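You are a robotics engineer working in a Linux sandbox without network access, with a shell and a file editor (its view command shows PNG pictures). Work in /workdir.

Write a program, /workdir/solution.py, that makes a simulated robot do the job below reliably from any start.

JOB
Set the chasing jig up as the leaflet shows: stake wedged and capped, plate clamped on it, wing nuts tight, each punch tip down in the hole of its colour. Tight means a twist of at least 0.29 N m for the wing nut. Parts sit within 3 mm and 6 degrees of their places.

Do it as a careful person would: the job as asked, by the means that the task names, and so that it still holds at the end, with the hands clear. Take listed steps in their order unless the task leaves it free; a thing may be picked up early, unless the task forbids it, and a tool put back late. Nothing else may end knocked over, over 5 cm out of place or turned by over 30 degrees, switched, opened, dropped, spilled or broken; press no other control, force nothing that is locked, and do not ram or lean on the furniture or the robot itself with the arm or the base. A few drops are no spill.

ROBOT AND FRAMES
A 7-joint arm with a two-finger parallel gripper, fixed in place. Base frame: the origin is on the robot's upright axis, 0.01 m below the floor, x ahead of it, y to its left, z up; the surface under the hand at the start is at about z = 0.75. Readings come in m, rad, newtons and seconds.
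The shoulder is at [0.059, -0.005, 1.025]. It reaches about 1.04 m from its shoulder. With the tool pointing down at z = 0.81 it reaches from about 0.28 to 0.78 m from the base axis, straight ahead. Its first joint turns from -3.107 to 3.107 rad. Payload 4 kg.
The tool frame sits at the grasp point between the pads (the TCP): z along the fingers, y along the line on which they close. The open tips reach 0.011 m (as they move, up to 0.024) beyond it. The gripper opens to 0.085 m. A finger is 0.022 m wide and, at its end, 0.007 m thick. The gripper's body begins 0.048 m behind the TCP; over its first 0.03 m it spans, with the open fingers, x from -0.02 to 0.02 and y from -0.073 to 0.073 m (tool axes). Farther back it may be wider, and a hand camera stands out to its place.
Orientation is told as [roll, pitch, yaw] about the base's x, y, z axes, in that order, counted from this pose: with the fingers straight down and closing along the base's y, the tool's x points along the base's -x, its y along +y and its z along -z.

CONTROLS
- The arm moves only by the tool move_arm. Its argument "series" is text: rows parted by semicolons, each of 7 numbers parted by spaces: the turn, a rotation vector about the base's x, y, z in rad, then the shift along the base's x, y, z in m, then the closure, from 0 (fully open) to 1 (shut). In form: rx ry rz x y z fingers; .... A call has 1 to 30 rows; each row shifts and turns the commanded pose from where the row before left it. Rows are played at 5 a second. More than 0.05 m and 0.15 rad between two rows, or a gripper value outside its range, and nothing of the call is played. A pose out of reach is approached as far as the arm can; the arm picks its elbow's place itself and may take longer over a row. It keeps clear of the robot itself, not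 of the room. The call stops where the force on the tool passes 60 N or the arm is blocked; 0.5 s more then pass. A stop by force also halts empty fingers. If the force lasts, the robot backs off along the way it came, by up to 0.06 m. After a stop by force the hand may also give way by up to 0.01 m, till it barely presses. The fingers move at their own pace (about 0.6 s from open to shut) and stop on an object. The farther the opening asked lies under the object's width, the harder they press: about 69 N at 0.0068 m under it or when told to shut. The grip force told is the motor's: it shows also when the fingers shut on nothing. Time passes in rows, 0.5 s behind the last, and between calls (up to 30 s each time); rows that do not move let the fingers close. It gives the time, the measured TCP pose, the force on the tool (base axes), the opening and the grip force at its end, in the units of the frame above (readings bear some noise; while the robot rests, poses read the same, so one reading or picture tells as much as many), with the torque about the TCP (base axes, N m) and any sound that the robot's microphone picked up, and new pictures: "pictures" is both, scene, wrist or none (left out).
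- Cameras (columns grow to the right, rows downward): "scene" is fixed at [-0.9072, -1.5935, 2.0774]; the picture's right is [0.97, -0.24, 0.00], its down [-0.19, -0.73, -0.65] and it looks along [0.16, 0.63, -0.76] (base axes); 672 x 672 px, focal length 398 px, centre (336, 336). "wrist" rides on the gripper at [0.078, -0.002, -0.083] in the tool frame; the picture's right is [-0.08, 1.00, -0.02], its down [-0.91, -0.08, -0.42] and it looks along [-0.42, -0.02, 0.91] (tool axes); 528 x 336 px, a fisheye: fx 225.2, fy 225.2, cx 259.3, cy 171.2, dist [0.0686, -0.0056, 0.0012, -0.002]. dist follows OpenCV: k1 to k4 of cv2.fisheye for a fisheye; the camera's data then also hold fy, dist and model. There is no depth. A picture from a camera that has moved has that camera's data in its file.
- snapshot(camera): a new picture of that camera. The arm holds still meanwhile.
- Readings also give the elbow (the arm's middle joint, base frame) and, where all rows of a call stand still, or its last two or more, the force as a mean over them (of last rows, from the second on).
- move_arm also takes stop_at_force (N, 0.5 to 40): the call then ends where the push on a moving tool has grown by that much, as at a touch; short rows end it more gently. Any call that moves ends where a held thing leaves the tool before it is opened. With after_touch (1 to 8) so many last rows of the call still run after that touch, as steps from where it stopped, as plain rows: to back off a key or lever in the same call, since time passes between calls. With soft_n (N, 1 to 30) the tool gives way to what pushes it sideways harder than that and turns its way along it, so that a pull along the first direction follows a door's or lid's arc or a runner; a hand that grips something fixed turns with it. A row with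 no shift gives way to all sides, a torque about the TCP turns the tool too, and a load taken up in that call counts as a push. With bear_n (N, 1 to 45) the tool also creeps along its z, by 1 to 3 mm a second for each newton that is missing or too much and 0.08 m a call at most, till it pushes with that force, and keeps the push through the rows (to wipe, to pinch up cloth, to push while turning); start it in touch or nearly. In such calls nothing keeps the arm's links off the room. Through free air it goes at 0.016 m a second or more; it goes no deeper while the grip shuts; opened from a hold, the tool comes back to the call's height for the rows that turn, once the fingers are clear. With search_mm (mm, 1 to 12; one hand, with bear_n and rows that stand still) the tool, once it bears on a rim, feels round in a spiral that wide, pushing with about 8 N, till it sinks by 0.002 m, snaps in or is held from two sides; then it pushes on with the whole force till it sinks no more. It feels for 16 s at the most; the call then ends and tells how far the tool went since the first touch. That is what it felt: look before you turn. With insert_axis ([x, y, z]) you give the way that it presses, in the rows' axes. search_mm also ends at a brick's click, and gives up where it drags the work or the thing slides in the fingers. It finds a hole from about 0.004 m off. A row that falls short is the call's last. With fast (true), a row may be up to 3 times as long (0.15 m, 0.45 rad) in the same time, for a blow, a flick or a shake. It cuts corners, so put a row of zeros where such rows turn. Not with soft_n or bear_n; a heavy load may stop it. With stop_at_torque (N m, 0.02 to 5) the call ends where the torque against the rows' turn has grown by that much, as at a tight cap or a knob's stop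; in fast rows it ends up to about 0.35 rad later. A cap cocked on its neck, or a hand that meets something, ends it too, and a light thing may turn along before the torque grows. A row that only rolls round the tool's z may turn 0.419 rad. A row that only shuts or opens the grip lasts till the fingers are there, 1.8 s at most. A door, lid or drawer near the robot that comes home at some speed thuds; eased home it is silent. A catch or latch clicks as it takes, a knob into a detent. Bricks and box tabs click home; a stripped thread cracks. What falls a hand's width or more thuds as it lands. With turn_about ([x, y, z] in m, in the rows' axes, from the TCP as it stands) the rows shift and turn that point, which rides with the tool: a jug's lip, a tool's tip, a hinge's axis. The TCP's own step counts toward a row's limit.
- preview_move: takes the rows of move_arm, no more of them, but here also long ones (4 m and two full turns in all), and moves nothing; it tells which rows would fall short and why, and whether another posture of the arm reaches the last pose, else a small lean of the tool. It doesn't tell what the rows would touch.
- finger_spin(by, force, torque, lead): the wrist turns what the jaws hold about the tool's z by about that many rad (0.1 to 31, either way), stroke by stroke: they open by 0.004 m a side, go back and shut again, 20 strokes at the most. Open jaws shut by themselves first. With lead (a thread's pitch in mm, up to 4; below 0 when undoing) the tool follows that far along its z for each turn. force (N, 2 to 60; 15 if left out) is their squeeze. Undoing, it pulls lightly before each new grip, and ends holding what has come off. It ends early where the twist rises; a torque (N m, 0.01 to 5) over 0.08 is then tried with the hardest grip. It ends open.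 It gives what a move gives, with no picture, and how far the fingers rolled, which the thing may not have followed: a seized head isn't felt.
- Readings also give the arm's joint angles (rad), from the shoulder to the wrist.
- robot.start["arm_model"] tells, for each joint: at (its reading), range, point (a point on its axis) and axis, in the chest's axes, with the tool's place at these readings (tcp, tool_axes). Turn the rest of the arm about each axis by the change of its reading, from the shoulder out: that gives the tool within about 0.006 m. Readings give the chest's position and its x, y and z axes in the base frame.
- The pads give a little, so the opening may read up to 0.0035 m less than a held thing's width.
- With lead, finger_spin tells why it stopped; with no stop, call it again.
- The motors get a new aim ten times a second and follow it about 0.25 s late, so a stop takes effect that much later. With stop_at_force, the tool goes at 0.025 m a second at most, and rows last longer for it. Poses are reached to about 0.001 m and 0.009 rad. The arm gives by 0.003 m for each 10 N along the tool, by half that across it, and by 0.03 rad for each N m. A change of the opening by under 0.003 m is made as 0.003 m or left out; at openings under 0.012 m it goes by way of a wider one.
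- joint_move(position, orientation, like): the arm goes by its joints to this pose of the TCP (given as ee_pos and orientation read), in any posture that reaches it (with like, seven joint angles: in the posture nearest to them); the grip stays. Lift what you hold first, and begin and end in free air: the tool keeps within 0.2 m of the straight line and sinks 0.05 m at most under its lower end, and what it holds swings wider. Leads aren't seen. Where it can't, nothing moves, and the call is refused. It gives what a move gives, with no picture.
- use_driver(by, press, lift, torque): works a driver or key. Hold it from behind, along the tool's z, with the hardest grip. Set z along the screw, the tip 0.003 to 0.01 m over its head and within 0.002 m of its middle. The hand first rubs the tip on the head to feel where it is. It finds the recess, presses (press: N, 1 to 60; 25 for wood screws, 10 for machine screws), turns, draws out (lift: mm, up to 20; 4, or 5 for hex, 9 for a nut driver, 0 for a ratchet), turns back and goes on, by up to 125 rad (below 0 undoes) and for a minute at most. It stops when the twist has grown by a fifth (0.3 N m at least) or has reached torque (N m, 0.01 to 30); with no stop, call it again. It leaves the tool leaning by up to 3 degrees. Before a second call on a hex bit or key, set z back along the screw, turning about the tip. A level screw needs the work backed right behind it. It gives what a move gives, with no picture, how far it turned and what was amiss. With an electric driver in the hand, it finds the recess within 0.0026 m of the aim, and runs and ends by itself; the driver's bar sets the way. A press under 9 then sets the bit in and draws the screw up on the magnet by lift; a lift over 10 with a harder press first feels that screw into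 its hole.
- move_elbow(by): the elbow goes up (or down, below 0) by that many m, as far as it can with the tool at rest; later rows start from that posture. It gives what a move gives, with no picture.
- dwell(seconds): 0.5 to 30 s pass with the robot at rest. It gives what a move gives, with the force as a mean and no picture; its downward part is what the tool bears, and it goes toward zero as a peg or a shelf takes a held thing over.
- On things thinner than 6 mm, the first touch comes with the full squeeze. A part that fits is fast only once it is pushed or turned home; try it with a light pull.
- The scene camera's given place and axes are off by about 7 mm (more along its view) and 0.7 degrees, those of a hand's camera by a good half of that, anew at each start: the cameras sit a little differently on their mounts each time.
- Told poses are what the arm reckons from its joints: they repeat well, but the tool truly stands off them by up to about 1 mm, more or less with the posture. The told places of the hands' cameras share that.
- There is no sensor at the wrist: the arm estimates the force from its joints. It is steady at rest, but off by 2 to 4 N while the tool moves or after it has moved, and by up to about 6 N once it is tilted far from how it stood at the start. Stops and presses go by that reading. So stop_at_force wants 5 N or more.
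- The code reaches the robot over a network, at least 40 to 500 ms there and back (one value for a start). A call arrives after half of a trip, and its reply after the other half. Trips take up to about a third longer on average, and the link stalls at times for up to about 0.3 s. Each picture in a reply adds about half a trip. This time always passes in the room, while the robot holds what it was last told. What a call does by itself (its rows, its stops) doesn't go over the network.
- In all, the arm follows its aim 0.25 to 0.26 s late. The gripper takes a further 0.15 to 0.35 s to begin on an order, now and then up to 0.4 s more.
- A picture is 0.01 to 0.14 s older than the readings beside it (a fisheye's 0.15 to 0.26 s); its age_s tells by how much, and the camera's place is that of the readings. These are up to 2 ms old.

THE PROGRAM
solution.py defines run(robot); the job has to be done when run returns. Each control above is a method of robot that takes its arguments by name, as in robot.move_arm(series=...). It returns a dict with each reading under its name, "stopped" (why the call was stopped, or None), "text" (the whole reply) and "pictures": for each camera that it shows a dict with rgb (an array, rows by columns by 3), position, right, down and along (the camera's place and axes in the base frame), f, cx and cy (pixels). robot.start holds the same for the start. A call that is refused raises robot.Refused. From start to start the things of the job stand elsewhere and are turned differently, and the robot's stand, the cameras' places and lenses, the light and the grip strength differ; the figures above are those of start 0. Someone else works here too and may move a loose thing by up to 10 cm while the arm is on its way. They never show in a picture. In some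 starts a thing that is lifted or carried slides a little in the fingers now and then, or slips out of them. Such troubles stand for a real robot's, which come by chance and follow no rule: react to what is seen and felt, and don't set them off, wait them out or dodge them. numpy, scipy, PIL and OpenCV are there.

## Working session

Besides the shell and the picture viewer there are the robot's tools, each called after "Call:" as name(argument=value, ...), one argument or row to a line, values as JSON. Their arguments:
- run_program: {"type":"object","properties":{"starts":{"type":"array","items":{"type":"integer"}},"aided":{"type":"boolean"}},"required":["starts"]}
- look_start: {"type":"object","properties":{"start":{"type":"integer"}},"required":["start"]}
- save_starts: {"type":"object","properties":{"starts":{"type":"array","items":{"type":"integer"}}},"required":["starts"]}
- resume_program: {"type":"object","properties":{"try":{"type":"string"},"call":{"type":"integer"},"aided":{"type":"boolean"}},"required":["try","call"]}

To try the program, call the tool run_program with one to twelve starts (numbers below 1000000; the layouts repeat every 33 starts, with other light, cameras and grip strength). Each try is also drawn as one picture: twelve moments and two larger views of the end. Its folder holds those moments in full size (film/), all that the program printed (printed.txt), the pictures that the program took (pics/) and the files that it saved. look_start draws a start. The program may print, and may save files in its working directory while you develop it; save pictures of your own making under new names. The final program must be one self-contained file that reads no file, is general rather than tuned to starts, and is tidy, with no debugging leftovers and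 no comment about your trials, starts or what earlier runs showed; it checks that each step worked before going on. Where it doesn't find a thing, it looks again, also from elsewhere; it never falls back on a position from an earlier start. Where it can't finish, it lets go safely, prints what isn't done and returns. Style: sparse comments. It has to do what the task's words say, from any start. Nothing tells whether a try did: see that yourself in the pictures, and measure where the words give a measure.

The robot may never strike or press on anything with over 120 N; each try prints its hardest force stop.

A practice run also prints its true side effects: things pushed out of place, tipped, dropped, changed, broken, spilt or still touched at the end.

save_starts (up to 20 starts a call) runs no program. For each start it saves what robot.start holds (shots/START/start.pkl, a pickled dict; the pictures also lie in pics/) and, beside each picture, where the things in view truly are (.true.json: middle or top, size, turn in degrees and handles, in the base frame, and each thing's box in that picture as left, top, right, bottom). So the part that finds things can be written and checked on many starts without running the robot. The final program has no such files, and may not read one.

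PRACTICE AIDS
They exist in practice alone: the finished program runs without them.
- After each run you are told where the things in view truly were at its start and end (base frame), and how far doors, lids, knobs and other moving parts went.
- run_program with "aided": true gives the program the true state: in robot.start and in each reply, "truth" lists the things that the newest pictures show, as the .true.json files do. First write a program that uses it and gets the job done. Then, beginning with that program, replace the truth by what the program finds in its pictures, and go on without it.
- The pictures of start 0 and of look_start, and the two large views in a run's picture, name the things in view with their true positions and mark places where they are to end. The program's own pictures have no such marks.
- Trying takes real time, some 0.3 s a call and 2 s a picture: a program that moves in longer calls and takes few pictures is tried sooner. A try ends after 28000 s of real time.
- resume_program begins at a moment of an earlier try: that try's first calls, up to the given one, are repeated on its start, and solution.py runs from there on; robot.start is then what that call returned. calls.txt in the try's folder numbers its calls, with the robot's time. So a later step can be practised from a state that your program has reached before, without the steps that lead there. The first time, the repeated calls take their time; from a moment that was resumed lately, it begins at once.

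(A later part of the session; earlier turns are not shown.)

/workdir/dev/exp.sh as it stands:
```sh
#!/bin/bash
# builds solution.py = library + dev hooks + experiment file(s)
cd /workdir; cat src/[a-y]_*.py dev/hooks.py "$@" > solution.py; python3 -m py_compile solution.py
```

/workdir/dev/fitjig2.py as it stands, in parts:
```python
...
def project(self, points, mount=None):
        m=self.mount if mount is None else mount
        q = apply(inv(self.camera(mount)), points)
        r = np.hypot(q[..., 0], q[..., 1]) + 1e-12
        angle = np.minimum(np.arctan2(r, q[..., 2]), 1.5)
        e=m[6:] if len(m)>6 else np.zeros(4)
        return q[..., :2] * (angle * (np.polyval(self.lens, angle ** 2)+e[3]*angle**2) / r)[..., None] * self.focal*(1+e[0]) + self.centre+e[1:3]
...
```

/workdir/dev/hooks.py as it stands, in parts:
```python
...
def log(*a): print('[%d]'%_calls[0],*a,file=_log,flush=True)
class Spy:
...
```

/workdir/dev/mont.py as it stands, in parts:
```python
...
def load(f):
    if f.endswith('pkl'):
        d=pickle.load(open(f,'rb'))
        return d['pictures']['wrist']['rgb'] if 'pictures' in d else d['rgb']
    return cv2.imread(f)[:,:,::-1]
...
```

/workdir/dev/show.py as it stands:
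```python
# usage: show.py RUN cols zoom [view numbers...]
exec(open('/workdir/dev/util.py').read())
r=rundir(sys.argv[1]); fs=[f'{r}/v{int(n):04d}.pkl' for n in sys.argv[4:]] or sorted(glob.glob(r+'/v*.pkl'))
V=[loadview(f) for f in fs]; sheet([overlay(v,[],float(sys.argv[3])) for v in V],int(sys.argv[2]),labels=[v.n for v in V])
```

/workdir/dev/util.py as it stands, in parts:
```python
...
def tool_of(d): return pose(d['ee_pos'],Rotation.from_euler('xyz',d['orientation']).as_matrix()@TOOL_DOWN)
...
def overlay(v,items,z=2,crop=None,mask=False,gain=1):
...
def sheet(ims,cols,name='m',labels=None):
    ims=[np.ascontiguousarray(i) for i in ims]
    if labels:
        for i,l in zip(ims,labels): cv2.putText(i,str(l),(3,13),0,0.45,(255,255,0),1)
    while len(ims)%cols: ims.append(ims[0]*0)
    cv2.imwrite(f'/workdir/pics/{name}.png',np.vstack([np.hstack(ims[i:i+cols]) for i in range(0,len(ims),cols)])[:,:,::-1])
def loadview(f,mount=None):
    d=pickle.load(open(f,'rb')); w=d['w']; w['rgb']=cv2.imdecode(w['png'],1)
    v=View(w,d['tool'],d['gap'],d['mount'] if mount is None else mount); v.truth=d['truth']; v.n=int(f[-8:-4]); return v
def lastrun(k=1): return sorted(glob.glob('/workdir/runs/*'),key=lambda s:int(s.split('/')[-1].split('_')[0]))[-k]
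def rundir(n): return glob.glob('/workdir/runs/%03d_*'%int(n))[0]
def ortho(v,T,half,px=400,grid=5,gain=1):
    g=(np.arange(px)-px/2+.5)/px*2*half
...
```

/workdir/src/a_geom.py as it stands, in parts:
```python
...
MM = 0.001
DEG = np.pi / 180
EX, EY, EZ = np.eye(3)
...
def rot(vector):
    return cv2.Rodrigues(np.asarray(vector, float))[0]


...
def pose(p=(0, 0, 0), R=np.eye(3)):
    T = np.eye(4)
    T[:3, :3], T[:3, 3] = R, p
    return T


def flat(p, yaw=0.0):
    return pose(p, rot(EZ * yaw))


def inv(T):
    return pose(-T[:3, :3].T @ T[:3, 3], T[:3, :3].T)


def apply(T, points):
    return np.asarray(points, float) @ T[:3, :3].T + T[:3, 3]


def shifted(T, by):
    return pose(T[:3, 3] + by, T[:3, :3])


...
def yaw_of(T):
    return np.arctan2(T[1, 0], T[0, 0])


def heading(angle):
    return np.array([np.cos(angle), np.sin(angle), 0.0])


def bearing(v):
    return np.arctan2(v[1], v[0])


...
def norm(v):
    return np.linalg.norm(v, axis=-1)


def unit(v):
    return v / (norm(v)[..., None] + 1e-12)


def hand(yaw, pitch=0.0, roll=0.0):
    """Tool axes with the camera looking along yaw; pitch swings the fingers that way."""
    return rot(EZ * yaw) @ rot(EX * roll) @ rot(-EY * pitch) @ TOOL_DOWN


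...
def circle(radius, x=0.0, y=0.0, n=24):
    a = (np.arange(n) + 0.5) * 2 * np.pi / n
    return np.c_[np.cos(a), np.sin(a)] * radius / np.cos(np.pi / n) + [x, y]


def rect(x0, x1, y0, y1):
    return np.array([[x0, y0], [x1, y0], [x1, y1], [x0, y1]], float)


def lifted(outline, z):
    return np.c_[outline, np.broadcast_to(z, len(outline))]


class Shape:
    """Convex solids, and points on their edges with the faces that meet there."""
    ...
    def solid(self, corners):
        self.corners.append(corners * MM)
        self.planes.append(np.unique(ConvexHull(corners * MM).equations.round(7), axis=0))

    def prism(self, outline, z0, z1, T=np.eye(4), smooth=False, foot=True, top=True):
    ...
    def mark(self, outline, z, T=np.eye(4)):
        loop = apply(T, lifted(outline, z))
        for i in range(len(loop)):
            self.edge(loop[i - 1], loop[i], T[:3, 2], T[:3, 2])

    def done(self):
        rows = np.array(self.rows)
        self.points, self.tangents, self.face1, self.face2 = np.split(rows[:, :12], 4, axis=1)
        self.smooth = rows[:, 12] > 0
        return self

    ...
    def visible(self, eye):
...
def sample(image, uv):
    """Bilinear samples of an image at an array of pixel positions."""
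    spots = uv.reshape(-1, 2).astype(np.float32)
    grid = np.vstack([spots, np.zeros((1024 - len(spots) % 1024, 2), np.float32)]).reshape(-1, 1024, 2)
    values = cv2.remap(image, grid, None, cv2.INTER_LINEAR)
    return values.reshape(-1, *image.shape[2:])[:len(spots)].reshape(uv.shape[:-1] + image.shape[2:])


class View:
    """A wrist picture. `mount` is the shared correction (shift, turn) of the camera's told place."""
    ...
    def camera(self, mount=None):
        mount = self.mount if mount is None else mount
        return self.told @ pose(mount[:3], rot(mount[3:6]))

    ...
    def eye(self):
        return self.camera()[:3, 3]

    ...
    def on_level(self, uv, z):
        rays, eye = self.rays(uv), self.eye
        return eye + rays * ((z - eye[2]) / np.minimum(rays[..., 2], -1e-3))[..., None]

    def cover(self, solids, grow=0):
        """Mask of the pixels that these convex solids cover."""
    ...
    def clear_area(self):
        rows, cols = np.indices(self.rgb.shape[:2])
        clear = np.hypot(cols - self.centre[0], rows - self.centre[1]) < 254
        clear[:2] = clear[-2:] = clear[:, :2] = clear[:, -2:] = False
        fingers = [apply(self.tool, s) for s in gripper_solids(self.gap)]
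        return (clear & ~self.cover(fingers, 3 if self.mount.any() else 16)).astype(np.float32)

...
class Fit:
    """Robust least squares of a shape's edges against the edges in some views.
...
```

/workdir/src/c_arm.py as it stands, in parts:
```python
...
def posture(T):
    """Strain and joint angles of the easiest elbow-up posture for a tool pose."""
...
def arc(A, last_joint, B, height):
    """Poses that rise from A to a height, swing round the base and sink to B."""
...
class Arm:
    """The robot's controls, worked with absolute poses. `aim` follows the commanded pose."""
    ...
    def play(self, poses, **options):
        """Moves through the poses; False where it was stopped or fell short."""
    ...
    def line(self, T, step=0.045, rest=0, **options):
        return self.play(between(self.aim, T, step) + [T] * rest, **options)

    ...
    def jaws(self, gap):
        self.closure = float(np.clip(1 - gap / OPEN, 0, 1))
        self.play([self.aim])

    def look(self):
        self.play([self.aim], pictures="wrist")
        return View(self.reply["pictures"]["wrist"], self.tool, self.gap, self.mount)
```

View /workdir/pics/m.png

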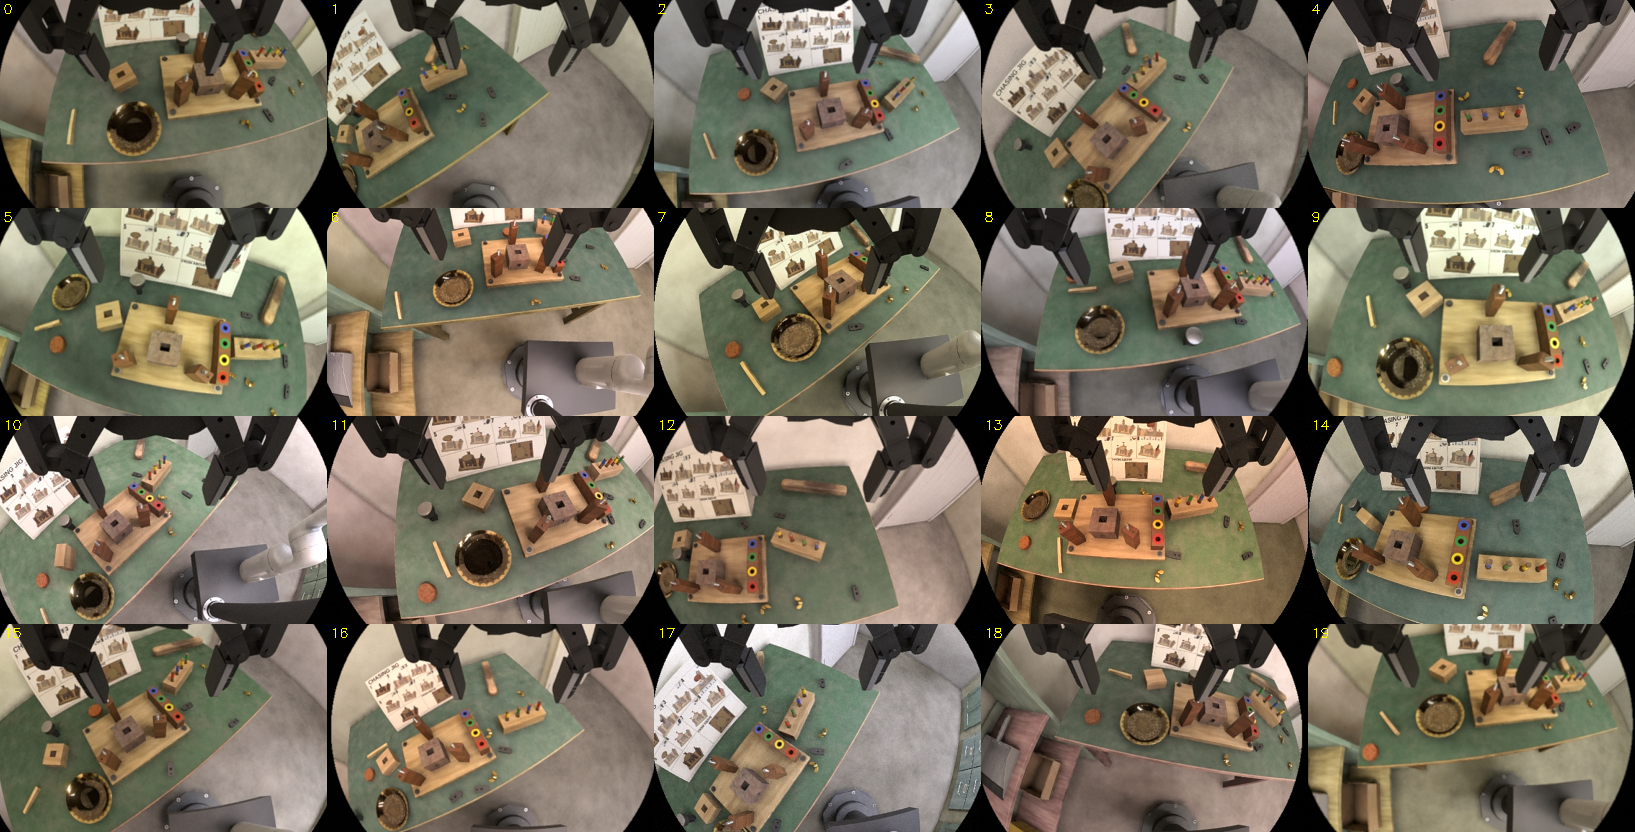

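```bash
cd /workdir && cat > src/b_parts.py <<'EOF'


# ---------------------------------------------------------------- models

FRONT = pose(R=np.array([[0, 0, -1], [-1, 0, 0], [0, 1, 0]]))
SIDE = pose(R=rot(EX * np.pi / 2))
POSTS = [flat((0, 0, 0), k * 120 * DEG) for k in range(3)]
HOLES = [(-50.7 + 44.73 * k, -158.5) for k in range(4)]
BOARD_TOP, BLOCK_TOP, RACK_TOP, POST_TOP, STUD_TOP, STUD = 22.9, 82.7, 71.9, 131.2, 154.4, 95.3


def jig_shape():
    shape = Shape(7)
    shape.prism(rect(-97.2, 135.3, -184.8, 130.7), 0, BOARD_TOP, foot=False)
    shape.prism(rect(-38.9, 38.9, -38.9, 38.9), BOARD_TOP, BLOCK_TOP)
    shape.mark(rect(-11.9, 11.9, -11.9, 11.9), BLOCK_TOP)
    post = np.array([(82.1, BOARD_TOP), (118.4, BOARD_TOP), (118.4, POST_TOP), (84.8, POST_TOP), (82.1, 126.4)])
    for T in POSTS:
        shape.prism(post, -12.3, 12.3, T @ SIDE)
        shape.prism(circle(3.3, STUD, n=12), POST_TOP, STUD_TOP, T, smooth=True, foot=False)
    shape.prism(rect(-69.6, 102.8, -175.6, -141.4), BOARD_TOP, RACK_TOP)
    for x, y in HOLES:
        shape.mark(circle(14.1, x, y, 16), RACK_TOP)
        shape.mark(circle(7, x, y, 12), RACK_TOP)
    return shape.done()


JIG_SHAPE = jig_shape()
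EOF
cat > src/d_see.py <<'EOF'


# ---------------------------------------------------------------- finding things

def level_grid(centre, half, cell):
    steps = np.arange(-half, half + cell / 2, cell)
    return centre + steps[:, None, None] * EX + steps[None, :, None] * EY


def peaks(score, size, floor):
    spots = np.argwhere((score == ndimage.maximum_filter(score, size)) & (score > floor))
    return spots[np.argsort(-score[tuple(spots.T)])]


def jig_guesses(view, table):
    """Jig poses (x, y, z, yaw, scale) that put the rack on four dark holes in a row."""
    cell = 1.5 * MM
    grid = level_grid(np.r_[view.eye[:2], table + RACK_TOP * MM], 0.42, cell)
    uv = view.project(grid)
    light = np.log(cv2.GaussianBlur(sample(view.rgb, uv).max(axis=2), (0, 0), 1.2) + 10)
    around = [np.roll(light, step, (0, 1)) for step in np.round(circle(7, n=10)).astype(int)]
    score = (np.min(around, axis=0) - light) * (sample(view.clear, uv) > 0.99)
    holes = grid[tuple(peaks(score, 13, 0.25)[:25].T)]
    for a, b in itertools.permutations(holes, 2):
        scale = norm(b - a) / ((HOLES[3][0] - HOLES[0][0]) * MM)
        if 0.8 < scale < 1.3 and all(norm(holes - a - (b - a) * t).min() < 0.005 for t in (1 / 3, 2 / 3)):
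            T = flat(a, bearing(b - a))
            yield np.r_[apply(T, -np.r_[HOLES[0], RACK_TOP] * MM * scale), yaw_of(T), scale]


def fit_jig(views, first, spread, reaches):
    return Fit(views, lambda x, view: (JIG_SHAPE, flat(x[:3], x[3]), x[4], x[5:] if len(x) > 5 else view.mount),
               first, spread, reaches)
EOF
cat > dev/o.py <<'EOF'
exec(open('/workdir/dev/util.py').read())
for s in range(33):
    st=pickle.load(open(f'shots/{s}/start.pkl','rb'))
    v=View(st['pictures']['wrist'],tool_of(st),0.085,np.zeros(6))
    t=time.time()
    F=[fit_jig([v],g,[.02,.02,.003,.1,.1],[8,6,4,3]) for g in jig_guesses(v,.745)]
    F.sort(key=lambda f:-f.quality)
    print(s,[round(f.quality,2) for f in F],F[0].x.round(3) if F else '',round(time.time()-t,2))
EOF
python3 dev/o.py
```

```text
0 []  0.07
1 [np.float64(0.8), np.float64(0.49)] [0.406 0.334 0.747 0.702 0.973] 0.08
2 []  0.04
3 [np.float64(0.84), np.float64(0.47)] [0.299 0.379 0.741 0.805 1.043] 0.07
4 [np.float64(0.87), np.float64(0.4), np.float64(0.23), np.float64(0.17)] [0.461 0.123 0.745 0.046 0.998] 0.11
5 [np.float64(0.87), np.float64(0.38)] [ 0.445 -0.046  0.739 -0.253  1.086] 0.08
6 []  0.04
7 []  0.04
8 []  0.04
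9 [np.float64(0.87), np.float64(0.39)] [0.428 0.024 0.743 0.063 1.035] 0.07
10 [np.float64(0.82), np.float64(0.49)] [0.238 0.498 0.745 0.762 1.   ] 0.07
11 []  0.04
12 [np.float64(0.79), np.float64(0.36)] [0.394 0.209 0.748 0.187 0.965] 0.07
13 [np.float64(0.86), np.float64(0.48), np.float64(0.42), np.float64(0.4)] [0.508 0.001 0.739 0.019 1.094] 0.1
14 [np.float64(0.89), np.float64(0.46)] [ 0.428 -0.099  0.744 -0.183  1.009] 0.07
15 [np.float64(0.88), np.float64(0.48)] [0.401 0.319 0.749 0.564 0.938] 0.07
16 []  0.04
17 [np.float64(0.77), np.float64(0.38)] [0.315 0.468 0.74  0.918 1.066] 0.07
18 []  0.04
19 []  0.05
20 [np.float64(0.82), np.float64(0.5)] [ 0.435 -0.004  0.739 -0.02   1.078] 0.07
21 []  0.04
22 [np.float64(0.85), np.float64(0.5)] [0.4   0.415 0.75  0.74  0.927] 0.08
23 [np.float64(0.9), np.float64(0.5)] [0.402 0.32  0.738 0.574 1.103] 0.08
24 []  0.04
25 [np.float64(0.85), np.float64(0.54)] [0.377 0.277 0.738 0.665 1.096] 0.08
26 []  0.04
27 []  0.05
28 [np.float64(0.8), np.float64(0.49)] [0.243 0.498 0.748 0.816 0.953] 0.07
29 [np.float64(0.78), np.float64(0.42)] [ 0.463 -0.266  0.74  -0.845  1.06 ] 0.07
30 [np.float64(0.86), np.float64(0.4)] [0.247 0.439 0.75  0.781 0.933] 0.07
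31 []  0.04
32 [np.float64(0.87), np.float64(0.5)] [ 0.454 -0.008  0.745 -0.208  0.993] 0.07
```

```bash
cd /workdir && cat >> src/d_see.py <<'EOF'


def chroma(rgb):
    """Log ratios red/green and blue/green."""
    logs = np.log(np.asarray(rgb, np.float32) + 4)
    return logs[..., ::2] - logs[..., 1:2]


def table_colour(view):
    """The greenest of the large even areas in a picture."""
    colours = chroma(cv2.blur(view.rgb, (5, 5))[view.clear > 0])
    colour = np.median(colours[colours[:, 0] < np.percentile(colours[:, 0], 15)], axis=0)
    for _ in range(5):
        colour = np.median(colours[norm(colours - colour) < 0.12], axis=0)
    return colour
EOF
cat > dev/e5.py <<'EOF'
def eye_pose(a,R,target,distance,rise=12*DEG):
    d=R@a.camera[:3,:3]@[0,-np.sin(rise),np.cos(rise)]
    return pose(target-distance*d-R@a.camera[:3,3],R)
def go(a,T):
    if not np.isfinite(posture(T)[0]): log('infeasible',T[:3,3],posture(T)); return False
    ok=a.play(arc(a.aim,a.last_joint,T,0)); 
    if not ok: log('GO FAILED',a.reply['text'])
    return ok
def run(robot):
    a=Arm(Spy(robot))
    v=View(robot.start['pictures']['wrist'],a.tool,a.gap,a.mount); a.camera=inv(a.tool)@v.told
    green=table_colour(v)
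    P=v.on_level(np.argwhere((norm(chroma(v.rgb)-green)<0.12)&(v.clear>0))[:,::-1],0.75)
    cells=np.unique(np.round(P[norm(P[:,:2])<0.85]/0.03),axis=0); b=bearing(cells.mean(0)); log('bearing',b)
    for db in (0,.4,-.4):
        go(a,eye_pose(a,hand(b+db+np.pi,-10*DEG),heading(b+db)*0.48+EZ*0.78,0.36)); v=a.look()
        F=sorted([fit_jig([v],g,[.02,.02,.003,.1,.1],[8,6,4,3]) for g in jig_guesses(v,.745)],key=lambda f:-f.quality)
        if F and F[0].quality>.65: break
    x=F[0].x; J=flat(x[:3],x[3]); log(x,F[0].quality); V=[v]
    for y,tx,ty in ((0,0,.36),(0,.24,.33),(0,.22,.1),(0,.22,-.15),(0,.24,-.38),(0,0,-.4),(0,-.1,-.2),(0,-.1,.15)):
        t=apply(J,[tx,ty,0])
        if go(a,eye_pose(a,hand(bearing(t)+np.pi,(-20 if tx>.1 else -8)*DEG),t,0.34)): a.look()
    c=apply(J,[0,-.03,.08]); b=bearing(c)
    for yaw,pitch,d in ((50,0,.24),(90,25,.27),(130,0,.22),(180,-35,.27),(180,0,.22),(230,0,.22),(270,25,.27),(310,0,.24)):
        if go(a,eye_pose(a,hand(b+yaw*DEG,pitch*DEG),c,d)): V.append(a.look())
    F=fit_jig(V,np.r_[x,np.zeros(6)],[.01,.01,.02,.05,.05]+[.004]*3+[.007]*3,[10,8,6,4,3,2,2]); x=F.x; log(x,F.quality,F.sigma*1000)
    J=flat(x[:3],x[3]); a.jaws(0)
    for p in ([.026,0],[-.026,0]):
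        T=pose(apply(J,np.r_[p,BLOCK_TOP*MM]*x[4])+EZ*.024,hand(x[3]+np.pi/2*np.sign(p[0])))
        go(a,shifted(T,EZ*.11)); a.line(shifted(T,EZ*.006)); a.line(shifted(T,-EZ*.008),.001,stop_at_force=6); log('touch',a.tool[:3,3]-T[:3,3],a.force)
        a.line(shifted(T,EZ*.11))
EOF
dev/exp.sh dev/e5.py
```

```text
(no output)
```

Call:
run_program(
  starts=[0,13],
  aided=true,
)

```text
start 0: the program ran to its end; ended at 95 s after 43 calls; force stops 0; side effects: none; picture: runs/013_start0/film.png
truly, at the start (base frame, m): round steel stake middle [0.741, 0.08, 0.787], turned -8.0 degrees; pale wedge middle [0.467, 0.467, 0.76], turned -87.0 degrees; leather cap middle [0.704, 0.431, 0.759], turned -22.0 degrees; fish scale plate middle [0.453, 0.256, 0.759], turned 124.0 degrees; clamp dog middle [0.585, -0.265, 0.755], turned 131.0 degrees; clamp dog middle [0.755, -0.417, 0.755], turned -31.0 degrees; clamp dog middle [0.449, -0.184, 0.755], turned 23.0 degrees; red banded punch middle [0.671, -0.203, 0.803], turned 127.0 degrees; yellow banded punch middle [0.674, -0.287, 0.803], turned -173.0 degrees; green banded punch middle [0.672, -0.245, 0.803], turned 160.0 degrees; blue banded punch middle [0.675, -0.33, 0.803], turned 32.0 degrees; wing nut middle [0.433, -0.084, 0.758], turned -123.0 degrees; wing nut middle [0.566, -0.439, 0.758], turned 156.0 degrees; wing nut middle [0.531, -0.355, 0.758], turned 16.0 degrees; stake keeper middle [0.624, 0.296, 0.769], turned -63.0 degrees
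truly, at the end (base frame, m): round steel stake middle [0.741, 0.08, 0.787], turned -8.0 degrees; leather cap middle [0.704, 0.431, 0.759], turned -22.0 degrees; fish scale plate middle [0.453, 0.256, 0.759], turned 124.0 degrees; clamp dog middle [0.585, -0.265, 0.755], turned 131.0 degrees; clamp dog middle [0.755, -0.417, 0.755], turned -31.0 degrees; clamp dog middle [0.449, -0.184, 0.755], turned 23.0 degrees; wing nut middle [0.433, -0.084, 0.758], turned -123.0 degrees; stake keeper middle [0.624, 0.296, 0.769], turned -63.0 degrees; punch stand middle [0.673, -0.266, 0.775], turned -88.0 degrees; leaflet middle [0.9, 0.197, 0.875], turned -89.0 degrees

start 13: the program ran to its end; ended at 89 s after 41 calls; force stops 0; side effects: none; picture: runs/013_start13/film.png
truly, at the start (base frame, m): round steel stake middle [0.686, 0.021, 0.777], turned 32.0 degrees; pale wedge middle [0.395, 0.183, 0.747], turned 106.0 degrees; leather cap middle [0.42, 0.388, 0.746], turned -169.0 degrees; fish scale plate middle [0.607, 0.407, 0.746], turned 173.0 degrees; clamp dog middle [0.427, -0.54, 0.741], turned 108.0 degrees; clamp dog middle [0.431, -0.23, 0.741], turned -100.0 degrees; clamp dog middle [0.572, -0.464, 0.741], turned -19.0 degrees; red banded punch middle [0.637, -0.373, 0.795], turned 17.0 degrees; yellow banded punch middle [0.601, -0.236, 0.795], turned -92.0 degrees; green banded punch middle [0.613, -0.282, 0.795], turned 59.0 degrees; blue banded punch middle [0.625, -0.327, 0.795], turned 113.0 degrees; wing nut middle [0.553, -0.532, 0.745], turned 165.0 degrees; wing nut middle [0.689, -0.113, 0.745], turned 46.0 degrees; wing nut middle [0.358, -0.18, 0.745], turned -23.0 degrees
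truly, at the end (base frame, m): round steel stake middle [0.686, 0.021, 0.777], turned 32.0 degrees; pale wedge middle [0.395, 0.183, 0.747], turned 106.0 degrees; leather cap middle [0.42, 0.388, 0.746], turned -169.0 degrees; fish scale plate middle [0.607, 0.407, 0.746], turned 173.0 degrees; clamp dog middle [0.427, -0.54, 0.741], turned 108.0 degrees; clamp dog middle [0.431, -0.23, 0.741], turned -100.0 degrees; clamp dog middle [0.572, -0.464, 0.741], turned -19.0 degrees; red banded punch middle [0.637, -0.373, 0.795], turned 17.0 degrees; yellow banded punch middle [0.601, -0.236, 0.795], turned -92.0 degrees; green banded punch middle [0.613, -0.282, 0.795], turned 59.0 degrees; blue banded punch middle [0.625, -0.327, 0.795], turned 113.0 degrees; wing nut middle [0.553, -0.532, 0.745], turned 165.0 degrees; wing nut middle [0.689, -0.113, 0.745], turned 46.0 degrees; wing nut middle [0.358, -0.18, 0.745], turned -23.0 degrees; stake keeper middle [0.581, 0.201, 0.757], turned -89.0 degrees; leaflet middle [0.86, 0.033, 0.878], turned -91.0 degrees
```

```bash
cd /workdir; tail -n 20 runs/013*/log.txt runs/014*/log.txt
```

```text
==> runs/013_start0/log.txt <==
[0] bearing 0.06056258887674292
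[2] [0.5745 0.0281 0.7461 0.0413 0.9934] 0.8846153846153846
[34] [ 0.5719  0.0314  0.75    0.0392  0.9913 -0.0023  0.0036 -0.0024  0.001  -0.0036  0.0002] 0.8764154627098789 [0.0533 0.0566 0.1486 1.2293 1.3388 0.1572 0.162  0.3674 0.5318 0.7441 1.082 ]
[38] touch [-0.0004  0.0003 -0.0003] [-0.4 -0.4  0.7]
[42] touch [-0.0009 -0.0002 -0.0005] [0.1 0.  1.2]

==> runs/013_start13/log.txt <==
[0] bearing -0.015099747665351711
[2] [0.5183 0.012  0.739  0.0199 1.0951] 0.9336823734729494
[24] infeasible [ 0.3998 -0.0081  0.9557] (inf, None)
[32] [ 0.5133  0.0076  0.7361  0.0221  1.0996  0.0037  0.0045  0.0028 -0.0005  0.0026 -0.0021] 0.9065760737685028 [0.0713 0.0734 0.2463 2.4033 2.6147 0.208  0.2273 0.6472 0.4928 1.2572 2.114 ]
[36] touch [ 0.0006 -0.0002 -0.    ] [ 0.4 -0.2  1. ]
[40] touch [-0.0005 -0.0008 -0.    ] [-0.4 -0.3  1.1]tail: cannot open 'runs/014*/log.txt' for reading: No such file or directory
```

```bash
cd /workdir && python3 - <<'EOF'
s=open('dev/util.py').read()
s=s.replace("def rundir(n): return glob.glob('/workdir/runs/%03d_*'%int(n))[0]","def rundir(n):\n    n=str(n).split('_'); return glob.glob('/workdir/runs/%03d_start%s'%(int(n[0]),n[1] if len(n)>1 else '*'))[0]")
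open('dev/util.py','w').write(s)
EOF
python3 dev/show.py 13_13 4 0.7
```

```text
(no output)
```

View /workdir/pics/m.png

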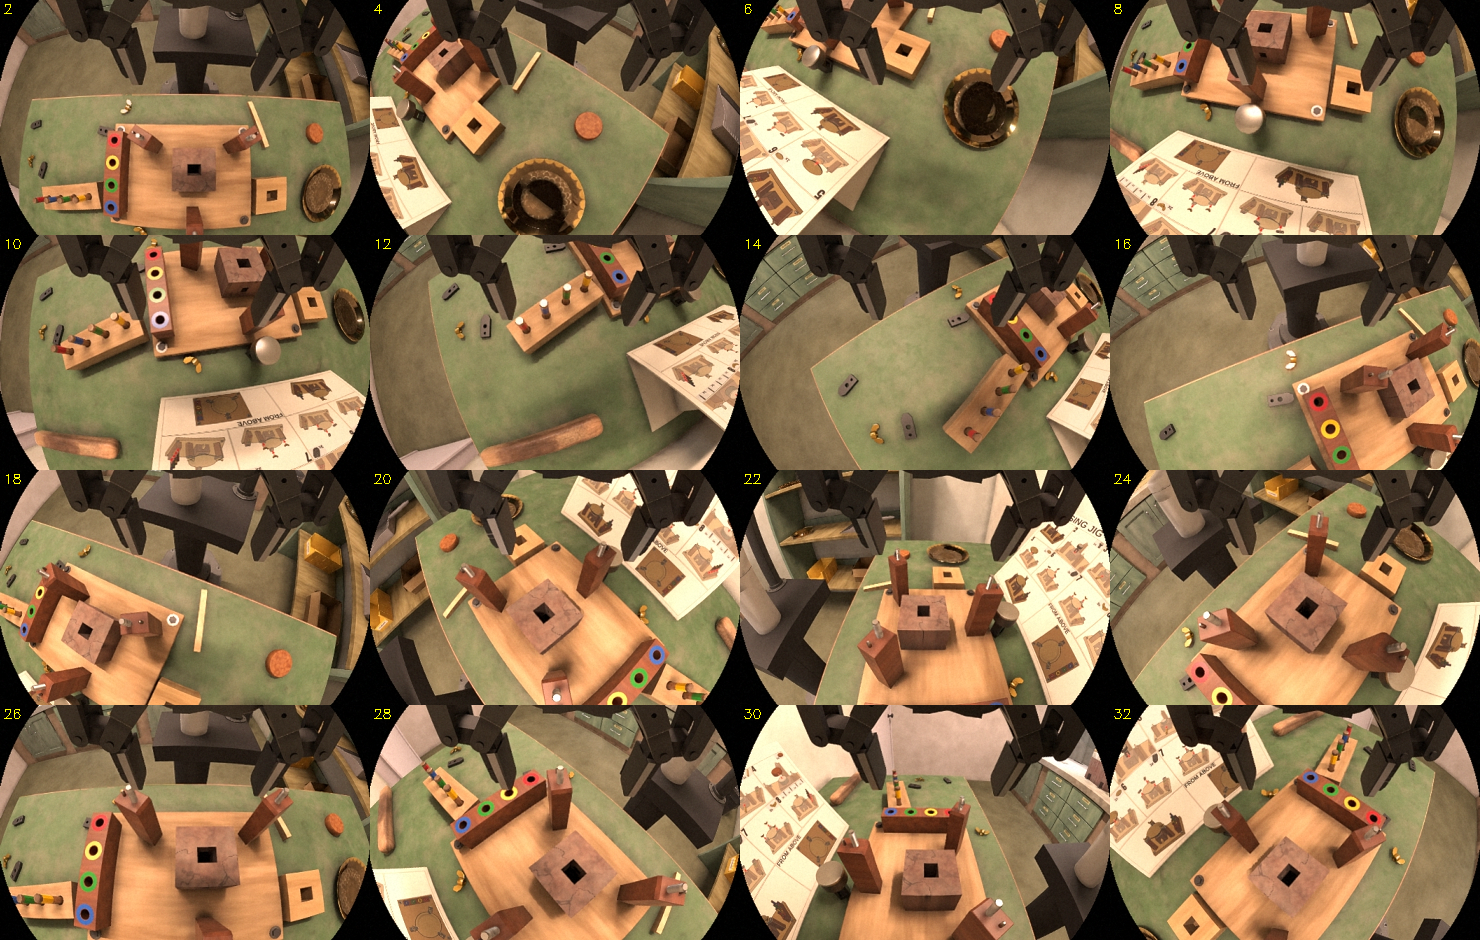

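```bash
cd /workdir && cat > dev/o.py <<'EOF'
exec(open('/workdir/dev/util.py').read())
ims=[]
for r,ns in (('13_13',(6,10,14)),('13_0',(6,10,14))):
    g=table_colour(loadview(rundir(r)+'/v0002.pkl'))
    print([table_colour(loadview(f)).round(2).tolist() for f in sorted(glob.glob(rundir(r)+'/v*.pkl'))[:9]].__repr__().replace('0000000','').replace('9999999','')[:0],np.array([table_colour(loadview(f)) for f in sorted(glob.glob(rundir(r)+'/v*.pkl'))[:9]]).T.round(2))
    for n in ns:
        v=loadview(rundir(r)+'/v%04d.pkl'%n)
        c=chroma(cv2.GaussianBlur(v.rgb,(0,0),.7))-g
        ims.append(overlay(v,[],1))
        v.rgb=np.repeat(norm(c)[...,None],3,2)*600; ims.append(overlay(v,[],1))
        v.rgb=np.repeat(c[...,:1],3,2)*600+30; ims.append(overlay(v,[],1))
sheet(ims[3:9]+ims[12:],3)
EOF
python3 dev/o.py
```

```text
 [[ 0.04  0.05  0.04  0.03  0.03  0.03  0.05  0.05  0.05]
 [-0.41 -0.4  -0.41 -0.42 -0.42 -0.41 -0.38 -0.38 -0.4 ]]
 [[-0.05 -0.06 -0.07 -0.08 -0.08 -0.07 -0.06 -0.05 -0.05]
 [-0.18 -0.2  -0.21 -0.21 -0.2  -0.19 -0.17 -0.17 -0.19]]
```

View /workdir/pics/m.png

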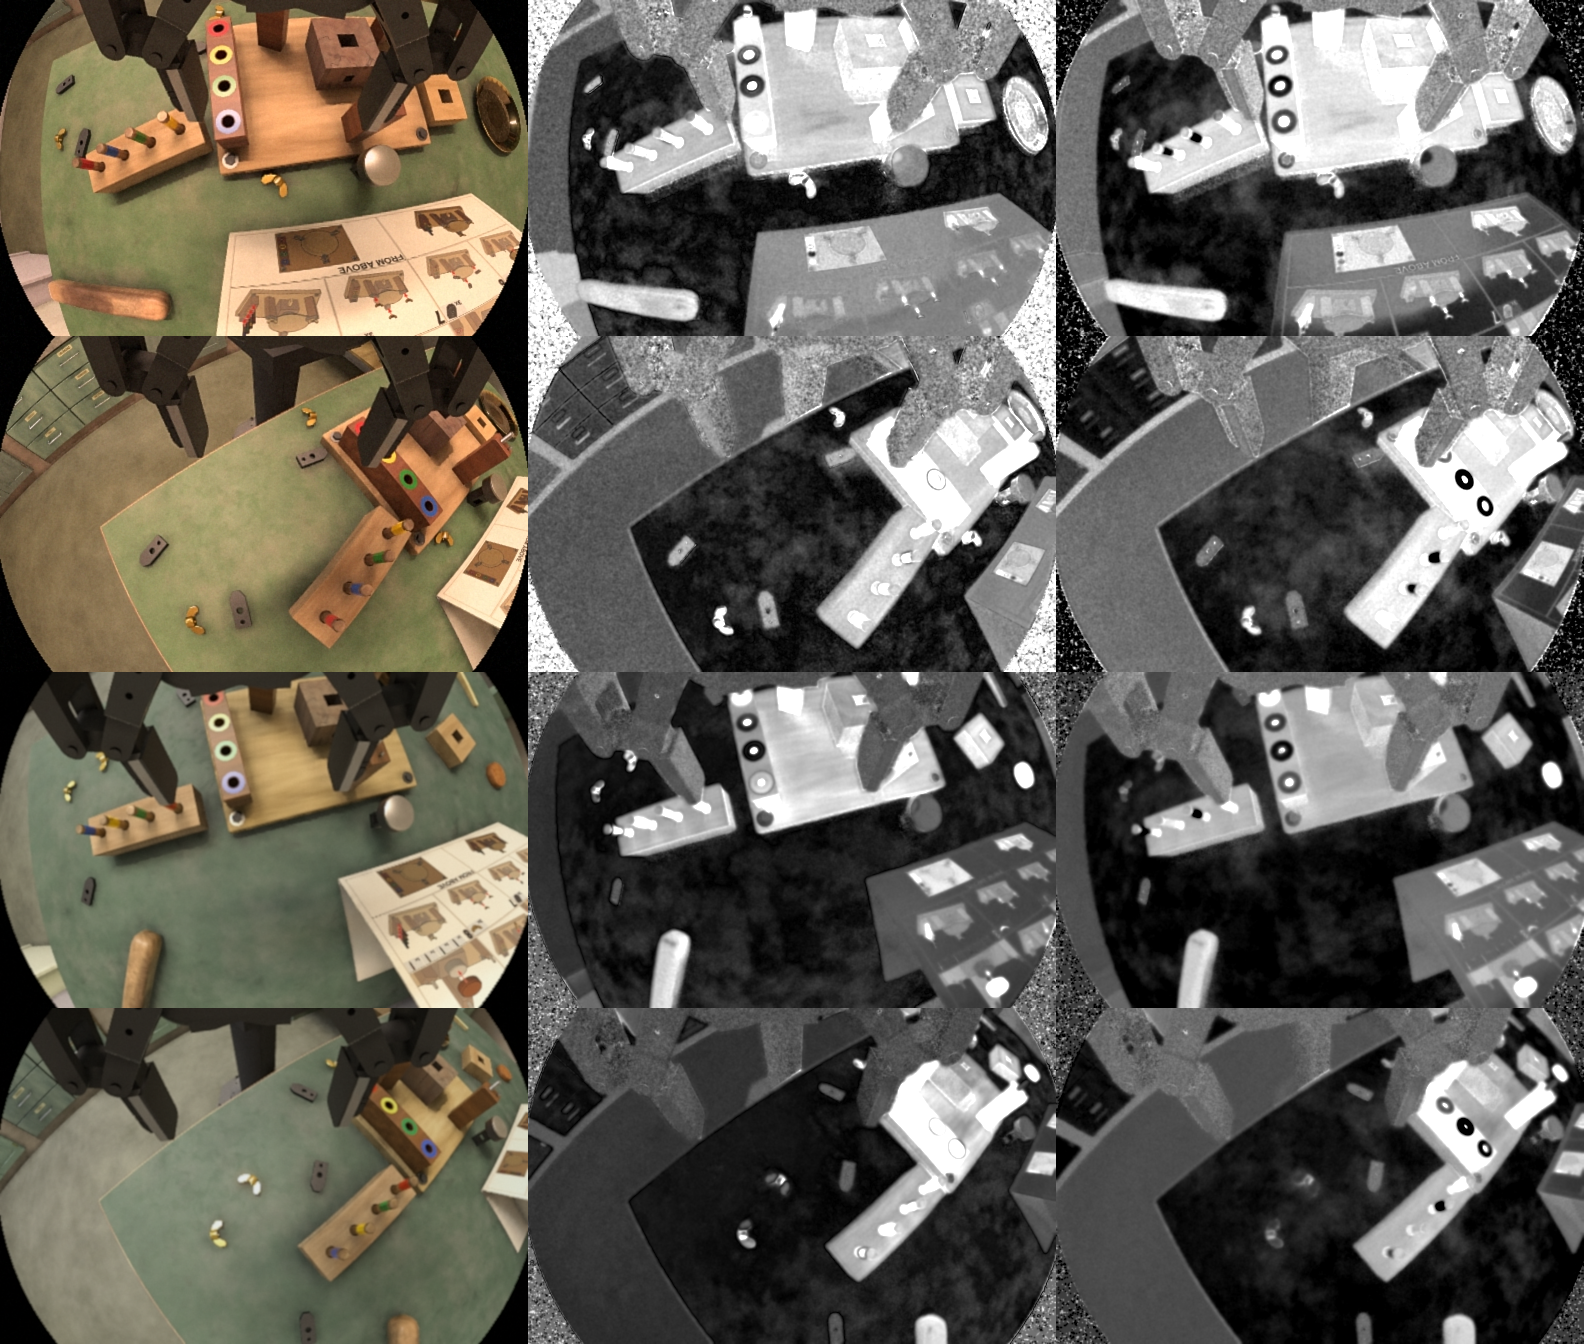

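```bash
cd /workdir && python3 - <<'EOF'
s=open('src/b_parts.py').read()
s=s.replace('''

JIG_SHAPE = jig_shape()
''','''

def stake_shape():
    shape = Shape(3)
    shape.prism(circle(24.15, n=36), 53, 70, smooth=True)
    shape.solid(np.vstack([lifted(circle(23), 70), lifted(circle(8), 75)]))
    shape.prism(rect(-11.25, 11.25, -11.25, 11.25), 0, 53, top=False)
    for yaw in (0, np.pi):
        shape.mark(rect(-6.25, 6.25, 10, 28.5), 11.25, flat((0, 0, 0), yaw) @ FRONT)
    return shape.done()


def wedge_shape():
    shape = Shape(3)
    shape.prism(np.array([(-60.5, 0), (60.5, 0), (60.5, 10.5), (-60.5, 20)]), -5.75, 5.75, SIDE)
    return shape.done()


def cap_shape():
    shape = Shape(3)
    shape.prism(circle(28.25, n=48), 0, 17.5, smooth=True)
    return shape.done()


def plate_shape():
    shape = Shape(6)
    shape.prism(circle(78.5, n=64), 16.5, 18, smooth=True)
    shape.solid(np.vstack([lifted(circle(54), 0), lifted(circle(72), 16.5)]))
    return shape.done()


def dog_shape():
    shape = Shape(2)
    half = [(-26.3, 4.5), (-16.5, 10.65), (23.3, 10.65)]
    shape.prism(np.array([(x, -y) for x, y in half] + half[::-1]), 0, 10)
    shape.mark(circle(4.5, n=14), 10)
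    shape.mark(circle(3, 15.2, n=10), 10)
    return shape.done()


def nut_shape():
    shape = Shape(1.5)
    shape.prism(circle(7.7), 0, 12, smooth=True)
    wing = np.array([(7, 2), (13.5, 4.5), (18.5, 10), (19.4, 14), (18.8, 18.5), (16, 20.2), (12, 19.7), (7, 11.5)])
    for yaw in (0, np.pi):
        shape.prism(wing, -2, 2, flat((0, 0, 0), yaw) @ FRONT)
    return shape.done()


def punch_shape():
    shape = Shape(3)
    shape.prism(circle(6), 0, 95, smooth=True, foot=False)
    return shape.done()


def stand_shape():
    shape = Shape(6)
    shape.prism(rect(-89.5, 89.5, -29, 29), 0, 51)
    return shape.done()


class Kind:
    """A kind of thing. Each rest is a tilt it can lie at, and the turn after which it looks the same."""

    def __init__(self, name, shape, rests):
        self.name, self.shape = name, shape
        corners = np.vstack(shape.corners)
        self.middle = (corners.min(axis=0) + corners.max(axis=0)) / 2
        self.radius = norm(corners - self.middle).max()
        self.rests = []
        for tilt, period in rests:
            R = rot(np.array(tilt) * DEG)
            lowest = (corners @ R.T)[:, 2].min()
            self.rests.append((pose(np.r_[-(R @ self.middle)[:2], -lowest], R), period * DEG))


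UP = (0, 0, 0)
JIG_SHAPE = jig_shape()
STAKE = Kind("stake", stake_shape(), [(UP, 0)])
WEDGE = Kind("wedge", wedge_shape(), [(UP, 360)])
CAP = Kind("cap", cap_shape(), [(UP, 0)])
PLATE = Kind("plate", plate_shape(), [(UP, 0)])
DOG = Kind("dog", dog_shape(), [(UP, 360)])
NUT = Kind("nut", nut_shape(), [(UP, 180), ((0, 90, 0), 360)])
PUNCH = Kind("punch", punch_shape(), [(UP, 0)])
STAND = Kind("stand", stand_shape(), [(UP, 180)])
''')
open('src/b_parts.py','w').write(s)
EOF
cat >> src/d_see.py <<'EOF'


def foreign(view, green):
    """How unlike the table top each pixel is, from 0 to 1."""
    rgb = cv2.GaussianBlur(view.rgb, (0, 0), 0.8)
    tint = norm(chroma(rgb) - green)
    light = np.log(rgb[..., 1] + 4)
    plain = (tint < 0.07) * view.clear + np.float32(1e-4)
    usual = cv2.blur(light * plain, (41, 41)) / cv2.blur(plain, (41, 41))
    return np.clip(np.hypot(tint / 0.08, (light - usual) / 0.4) - 0.75, 0, 1).astype(np.float32)


def top_view(views, grid, green, blocked):
    """Edge directions (as doubled angles) and foreignness on a level grid, blended from the views."""
    total, weights = np.zeros(grid.shape, np.float32), np.zeros(grid.shape[:2], np.float32)
    for view in views:
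        uv = view.project(grid)
        rgb = sample(view.rgb, uv)
        image = cv2.GaussianBlur(np.dstack([np.log(rgb[..., 1] + 4), 2 * chroma(rgb)]), (0, 0), 0.7)
        dx, dy = np.gradient(image, axis=(0, 1))
        tensor = np.dstack([(dx * dx - dy * dy).sum(2), (2 * dx * dy).sum(2), (dx * dx + dy * dy).sum(2)])
        tensor = cv2.GaussianBlur(tensor, (0, 0), 0.7)
        free = view.clear * ~view.cover(blocked)
        weight = sample(free, uv) * (0.3 / norm(grid - view.eye)) ** 4 * unit(view.eye - grid)[..., 2] ** 6
        total += weight[..., None] * np.dstack([tensor[..., :2] / (tensor[..., 2:] + 0.004),
                                                sample(foreign(view, green), uv)])
        weights += weight
    return total / (weights[..., None] + 1e-3)


def template(shape, T, scale, cell, size):
    """What `top_view` would show of a shape at the origin."""
    index, _ = shape.visible(apply(inv(T), 2 * EZ) / scale)
    spots = np.round(apply(T, shape.points[index] * scale)[:, :2] / cell).astype(int) + size
    angles = 2 * bearing(T[:3, :3] @ shape.tangents[index].T)
    image = np.zeros((2 * size + 1, 2 * size + 1, 3), np.float32)
    np.add.at(image, tuple(spots.T), -np.c_[np.cos(angles), np.sin(angles), 0 * angles] / len(index))
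    inside = np.zeros(image.shape[:2], np.uint8)
    for corners in shape.corners:
        outline = (apply(T, corners * scale)[:, 1::-1] / cell + size) * 16
        cv2.fillConvexPoly(inside, cv2.convexHull(np.round(outline).astype(np.int32)), 1, shift=4)
    ring = cv2.dilate(inside, np.ones((7, 7), np.uint8)) - inside
    image[..., 2] = (inside / inside.sum() - ring / ring.sum()) / 2
    return image


def guesses(kind, scale, views, centre, half, cell, green, blocked, count):
    """The likeliest poses of a thing resting at the height of `centre`."""
    found = []
    size = int(kind.radius * scale / cell) + 5
    for rest, period in kind.rests:
        rest = pose(rest[:3, 3] * scale, rest[:3, :3])
        index, _ = kind.shape.visible(apply(inv(rest), 2 * EZ) / scale)
        level = np.median(apply(rest, kind.shape.points[index] * scale)[:, 2])
        grid = level_grid(centre, half + size * cell, cell)
        seen = top_view(views, grid + level * EZ, green, blocked)
        yaws = np.linspace(0, period, int(period * min(size / 3, 10)) + 1, endpoint=False)
        scores = np.array([cv2.matchTemplate(seen, template(kind.shape, flat(UP, yaw) @ rest, scale, cell, size),
                                             cv2.TM_CCORR) for yaw in yaws])
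        for i, j in peaks(scores.max(axis=0), size, 0.2)[:count]:
            found.append((scores[:, i, j].max(), flat(grid[i + size, j + size], yaws[scores[:, i, j].argmax()]) @ rest))
    return sorted(found, key=lambda item: -item[0])[:count]
EOF
cat >> dev/util.py <<'EOF'
def alltruth(V,start=None):
    T={}
    L=[t for v in V for t in v.truth or []]
    if start is not None and start<33:
        for c in ('scene','wrist'): L+=json.load(open(f'/workdir/shots/{start}/pics/000_{c}.true.json'))['things']
    for t in L: T[(t['name'],round(t['centre'][0],2),round(t['centre'][1],2))]=t
    return list(T.values())
def survey_run(r):
    import re
    mount=np.zeros(6); V=[loadview(f,mount) for f in sorted(glob.glob(rundir(r)+'/v*.pkl'))]
    F=sorted([fit_jig([V[0]],g,[.02,.02,.003,.1,.1],[8,6,4,3]) for g in jig_guesses(V[0],.745)],key=lambda f:-f.quality)
    F=fit_jig(V[:1]+V[9:17],np.r_[F[0].x,np.zeros(6)],[.01,.01,.02,.05,.05]+[.004]*3+[.007]*3,[10,8,6,4,3,2,2])
    mount[:]=F.x[5:]
    for v in V: v.clear=v.clear_area()
    return V,flat(F.x[:3],F.x[3]),F.x[4]
TN={'stake':'steel','wedge':'wedge','cap':'cap','plate':'plate','dog':'dog','nut':'nut','wing nut':'nut','stand':'stand','punch stand':'stand','punch':'banded'}
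def nearest(TT,kind,p):
    L=[t for t in TT if TN[kind.name] in t['name']]
    if not L: return None,np.ones(3)*9
    t=min(L,key=lambda t:norm(t['centre']-p)); return t,(p-t['centre'])
EOF
cat > dev/o.py <<'EOF'
exec(open('/workdir/dev/util.py').read())
for r in ('13_13','13_0'):
    V,J,s=survey_run(r); TT=alltruth(V); green=table_colour(V[0])
    blocked=[apply(J,c*s) for c in JIG_SHAPE.corners]
    for kind,n in ((PLATE,1),(STAND,1),(STAKE,1),(CAP,1),(WEDGE,1),(DOG,3),(NUT,3)):
        t=time.time(); G=guesses(kind,s,V[:9],J[:3,3],.65,.002,green,blocked,n+3)
        print(kind.name,[(round(float(q),2),int(norm(nearest(TT,kind,apply(T,kind.middle*s))[1])*1000)) for q,T in G],round(time.time()-t,1))
EOF
python3 dev/o.py
```

```text
plate [(1.03, 2), (0.35, 580), (0.33, 173), (0.31, 223)] 1.2
stand [(0.79, 2), (0.77, 318), (0.65, 244), (0.64, 912)] 2.9
stake [(1.08, 439), (0.98, 1), (0.75, 389), (0.56, 562)] 1.1
cap [(1.15, 0), (0.75, 847), (0.57, 1046), (0.48, 920)] 1.0
wedge [(0.9, 2), (0.83, 394), (0.79, 369), (0.78, 435)] 3.3
dog [(1.03, 1), (1.03, 1), (0.74, 0), (0.62, 425), (0.55, 281), (0.51, 214)] 3.2
nut [(0.8, 0), (0.72, 0), (0.56, 116), (0.55, 570), (0.53, 263), (0.5, 2)] 3.7
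plate [(1.11, 1), (0.43, 431), (0.36, 158), (0.35, 520)] 1.2
stand [(0.82, 2), (0.76, 440), (0.74, 372), (0.71, 256)] 2.7
stake [(1.2, 1), (0.99, 338), (0.56, 408), (0.55, 351)] 1.1
cap [(1.21, 0), (0.85, 363), (0.64, 761), (0.48, 139)] 1.0
wedge [(1.08, 1), (0.94, 589), (0.83, 368), (0.81, 453)] 3.2
dog [(0.97, 1), (0.97, 1), (0.92, 1), (0.75, 655), (0.69, 651), (0.59, 651)] 2.4
nut [(0.82, 1), (0.79, 1), (0.77, 1), (0.6, 312), (0.53, 598), (0.51, 283)] 3.8
```

```bash
cd /workdir && python3 - <<'EOF'
s=open('dev/e5.py').read()
s=s[:s.index("    J=flat(x[:3],x[3]); a.jaws(0)")]
s+="    go(a,pose(heading(b)*.45+EZ*1.3,hand(b+np.pi/2,0,-80*DEG)))\n"
s=s.replace("(180,-35,.27)","(180,-22,.27)")
open('dev/e5.py','w').write(s)
EOF
sed -i '$d' dev/e5.py; dev/exp.sh dev/e5.py
```

```text
(no output)
```

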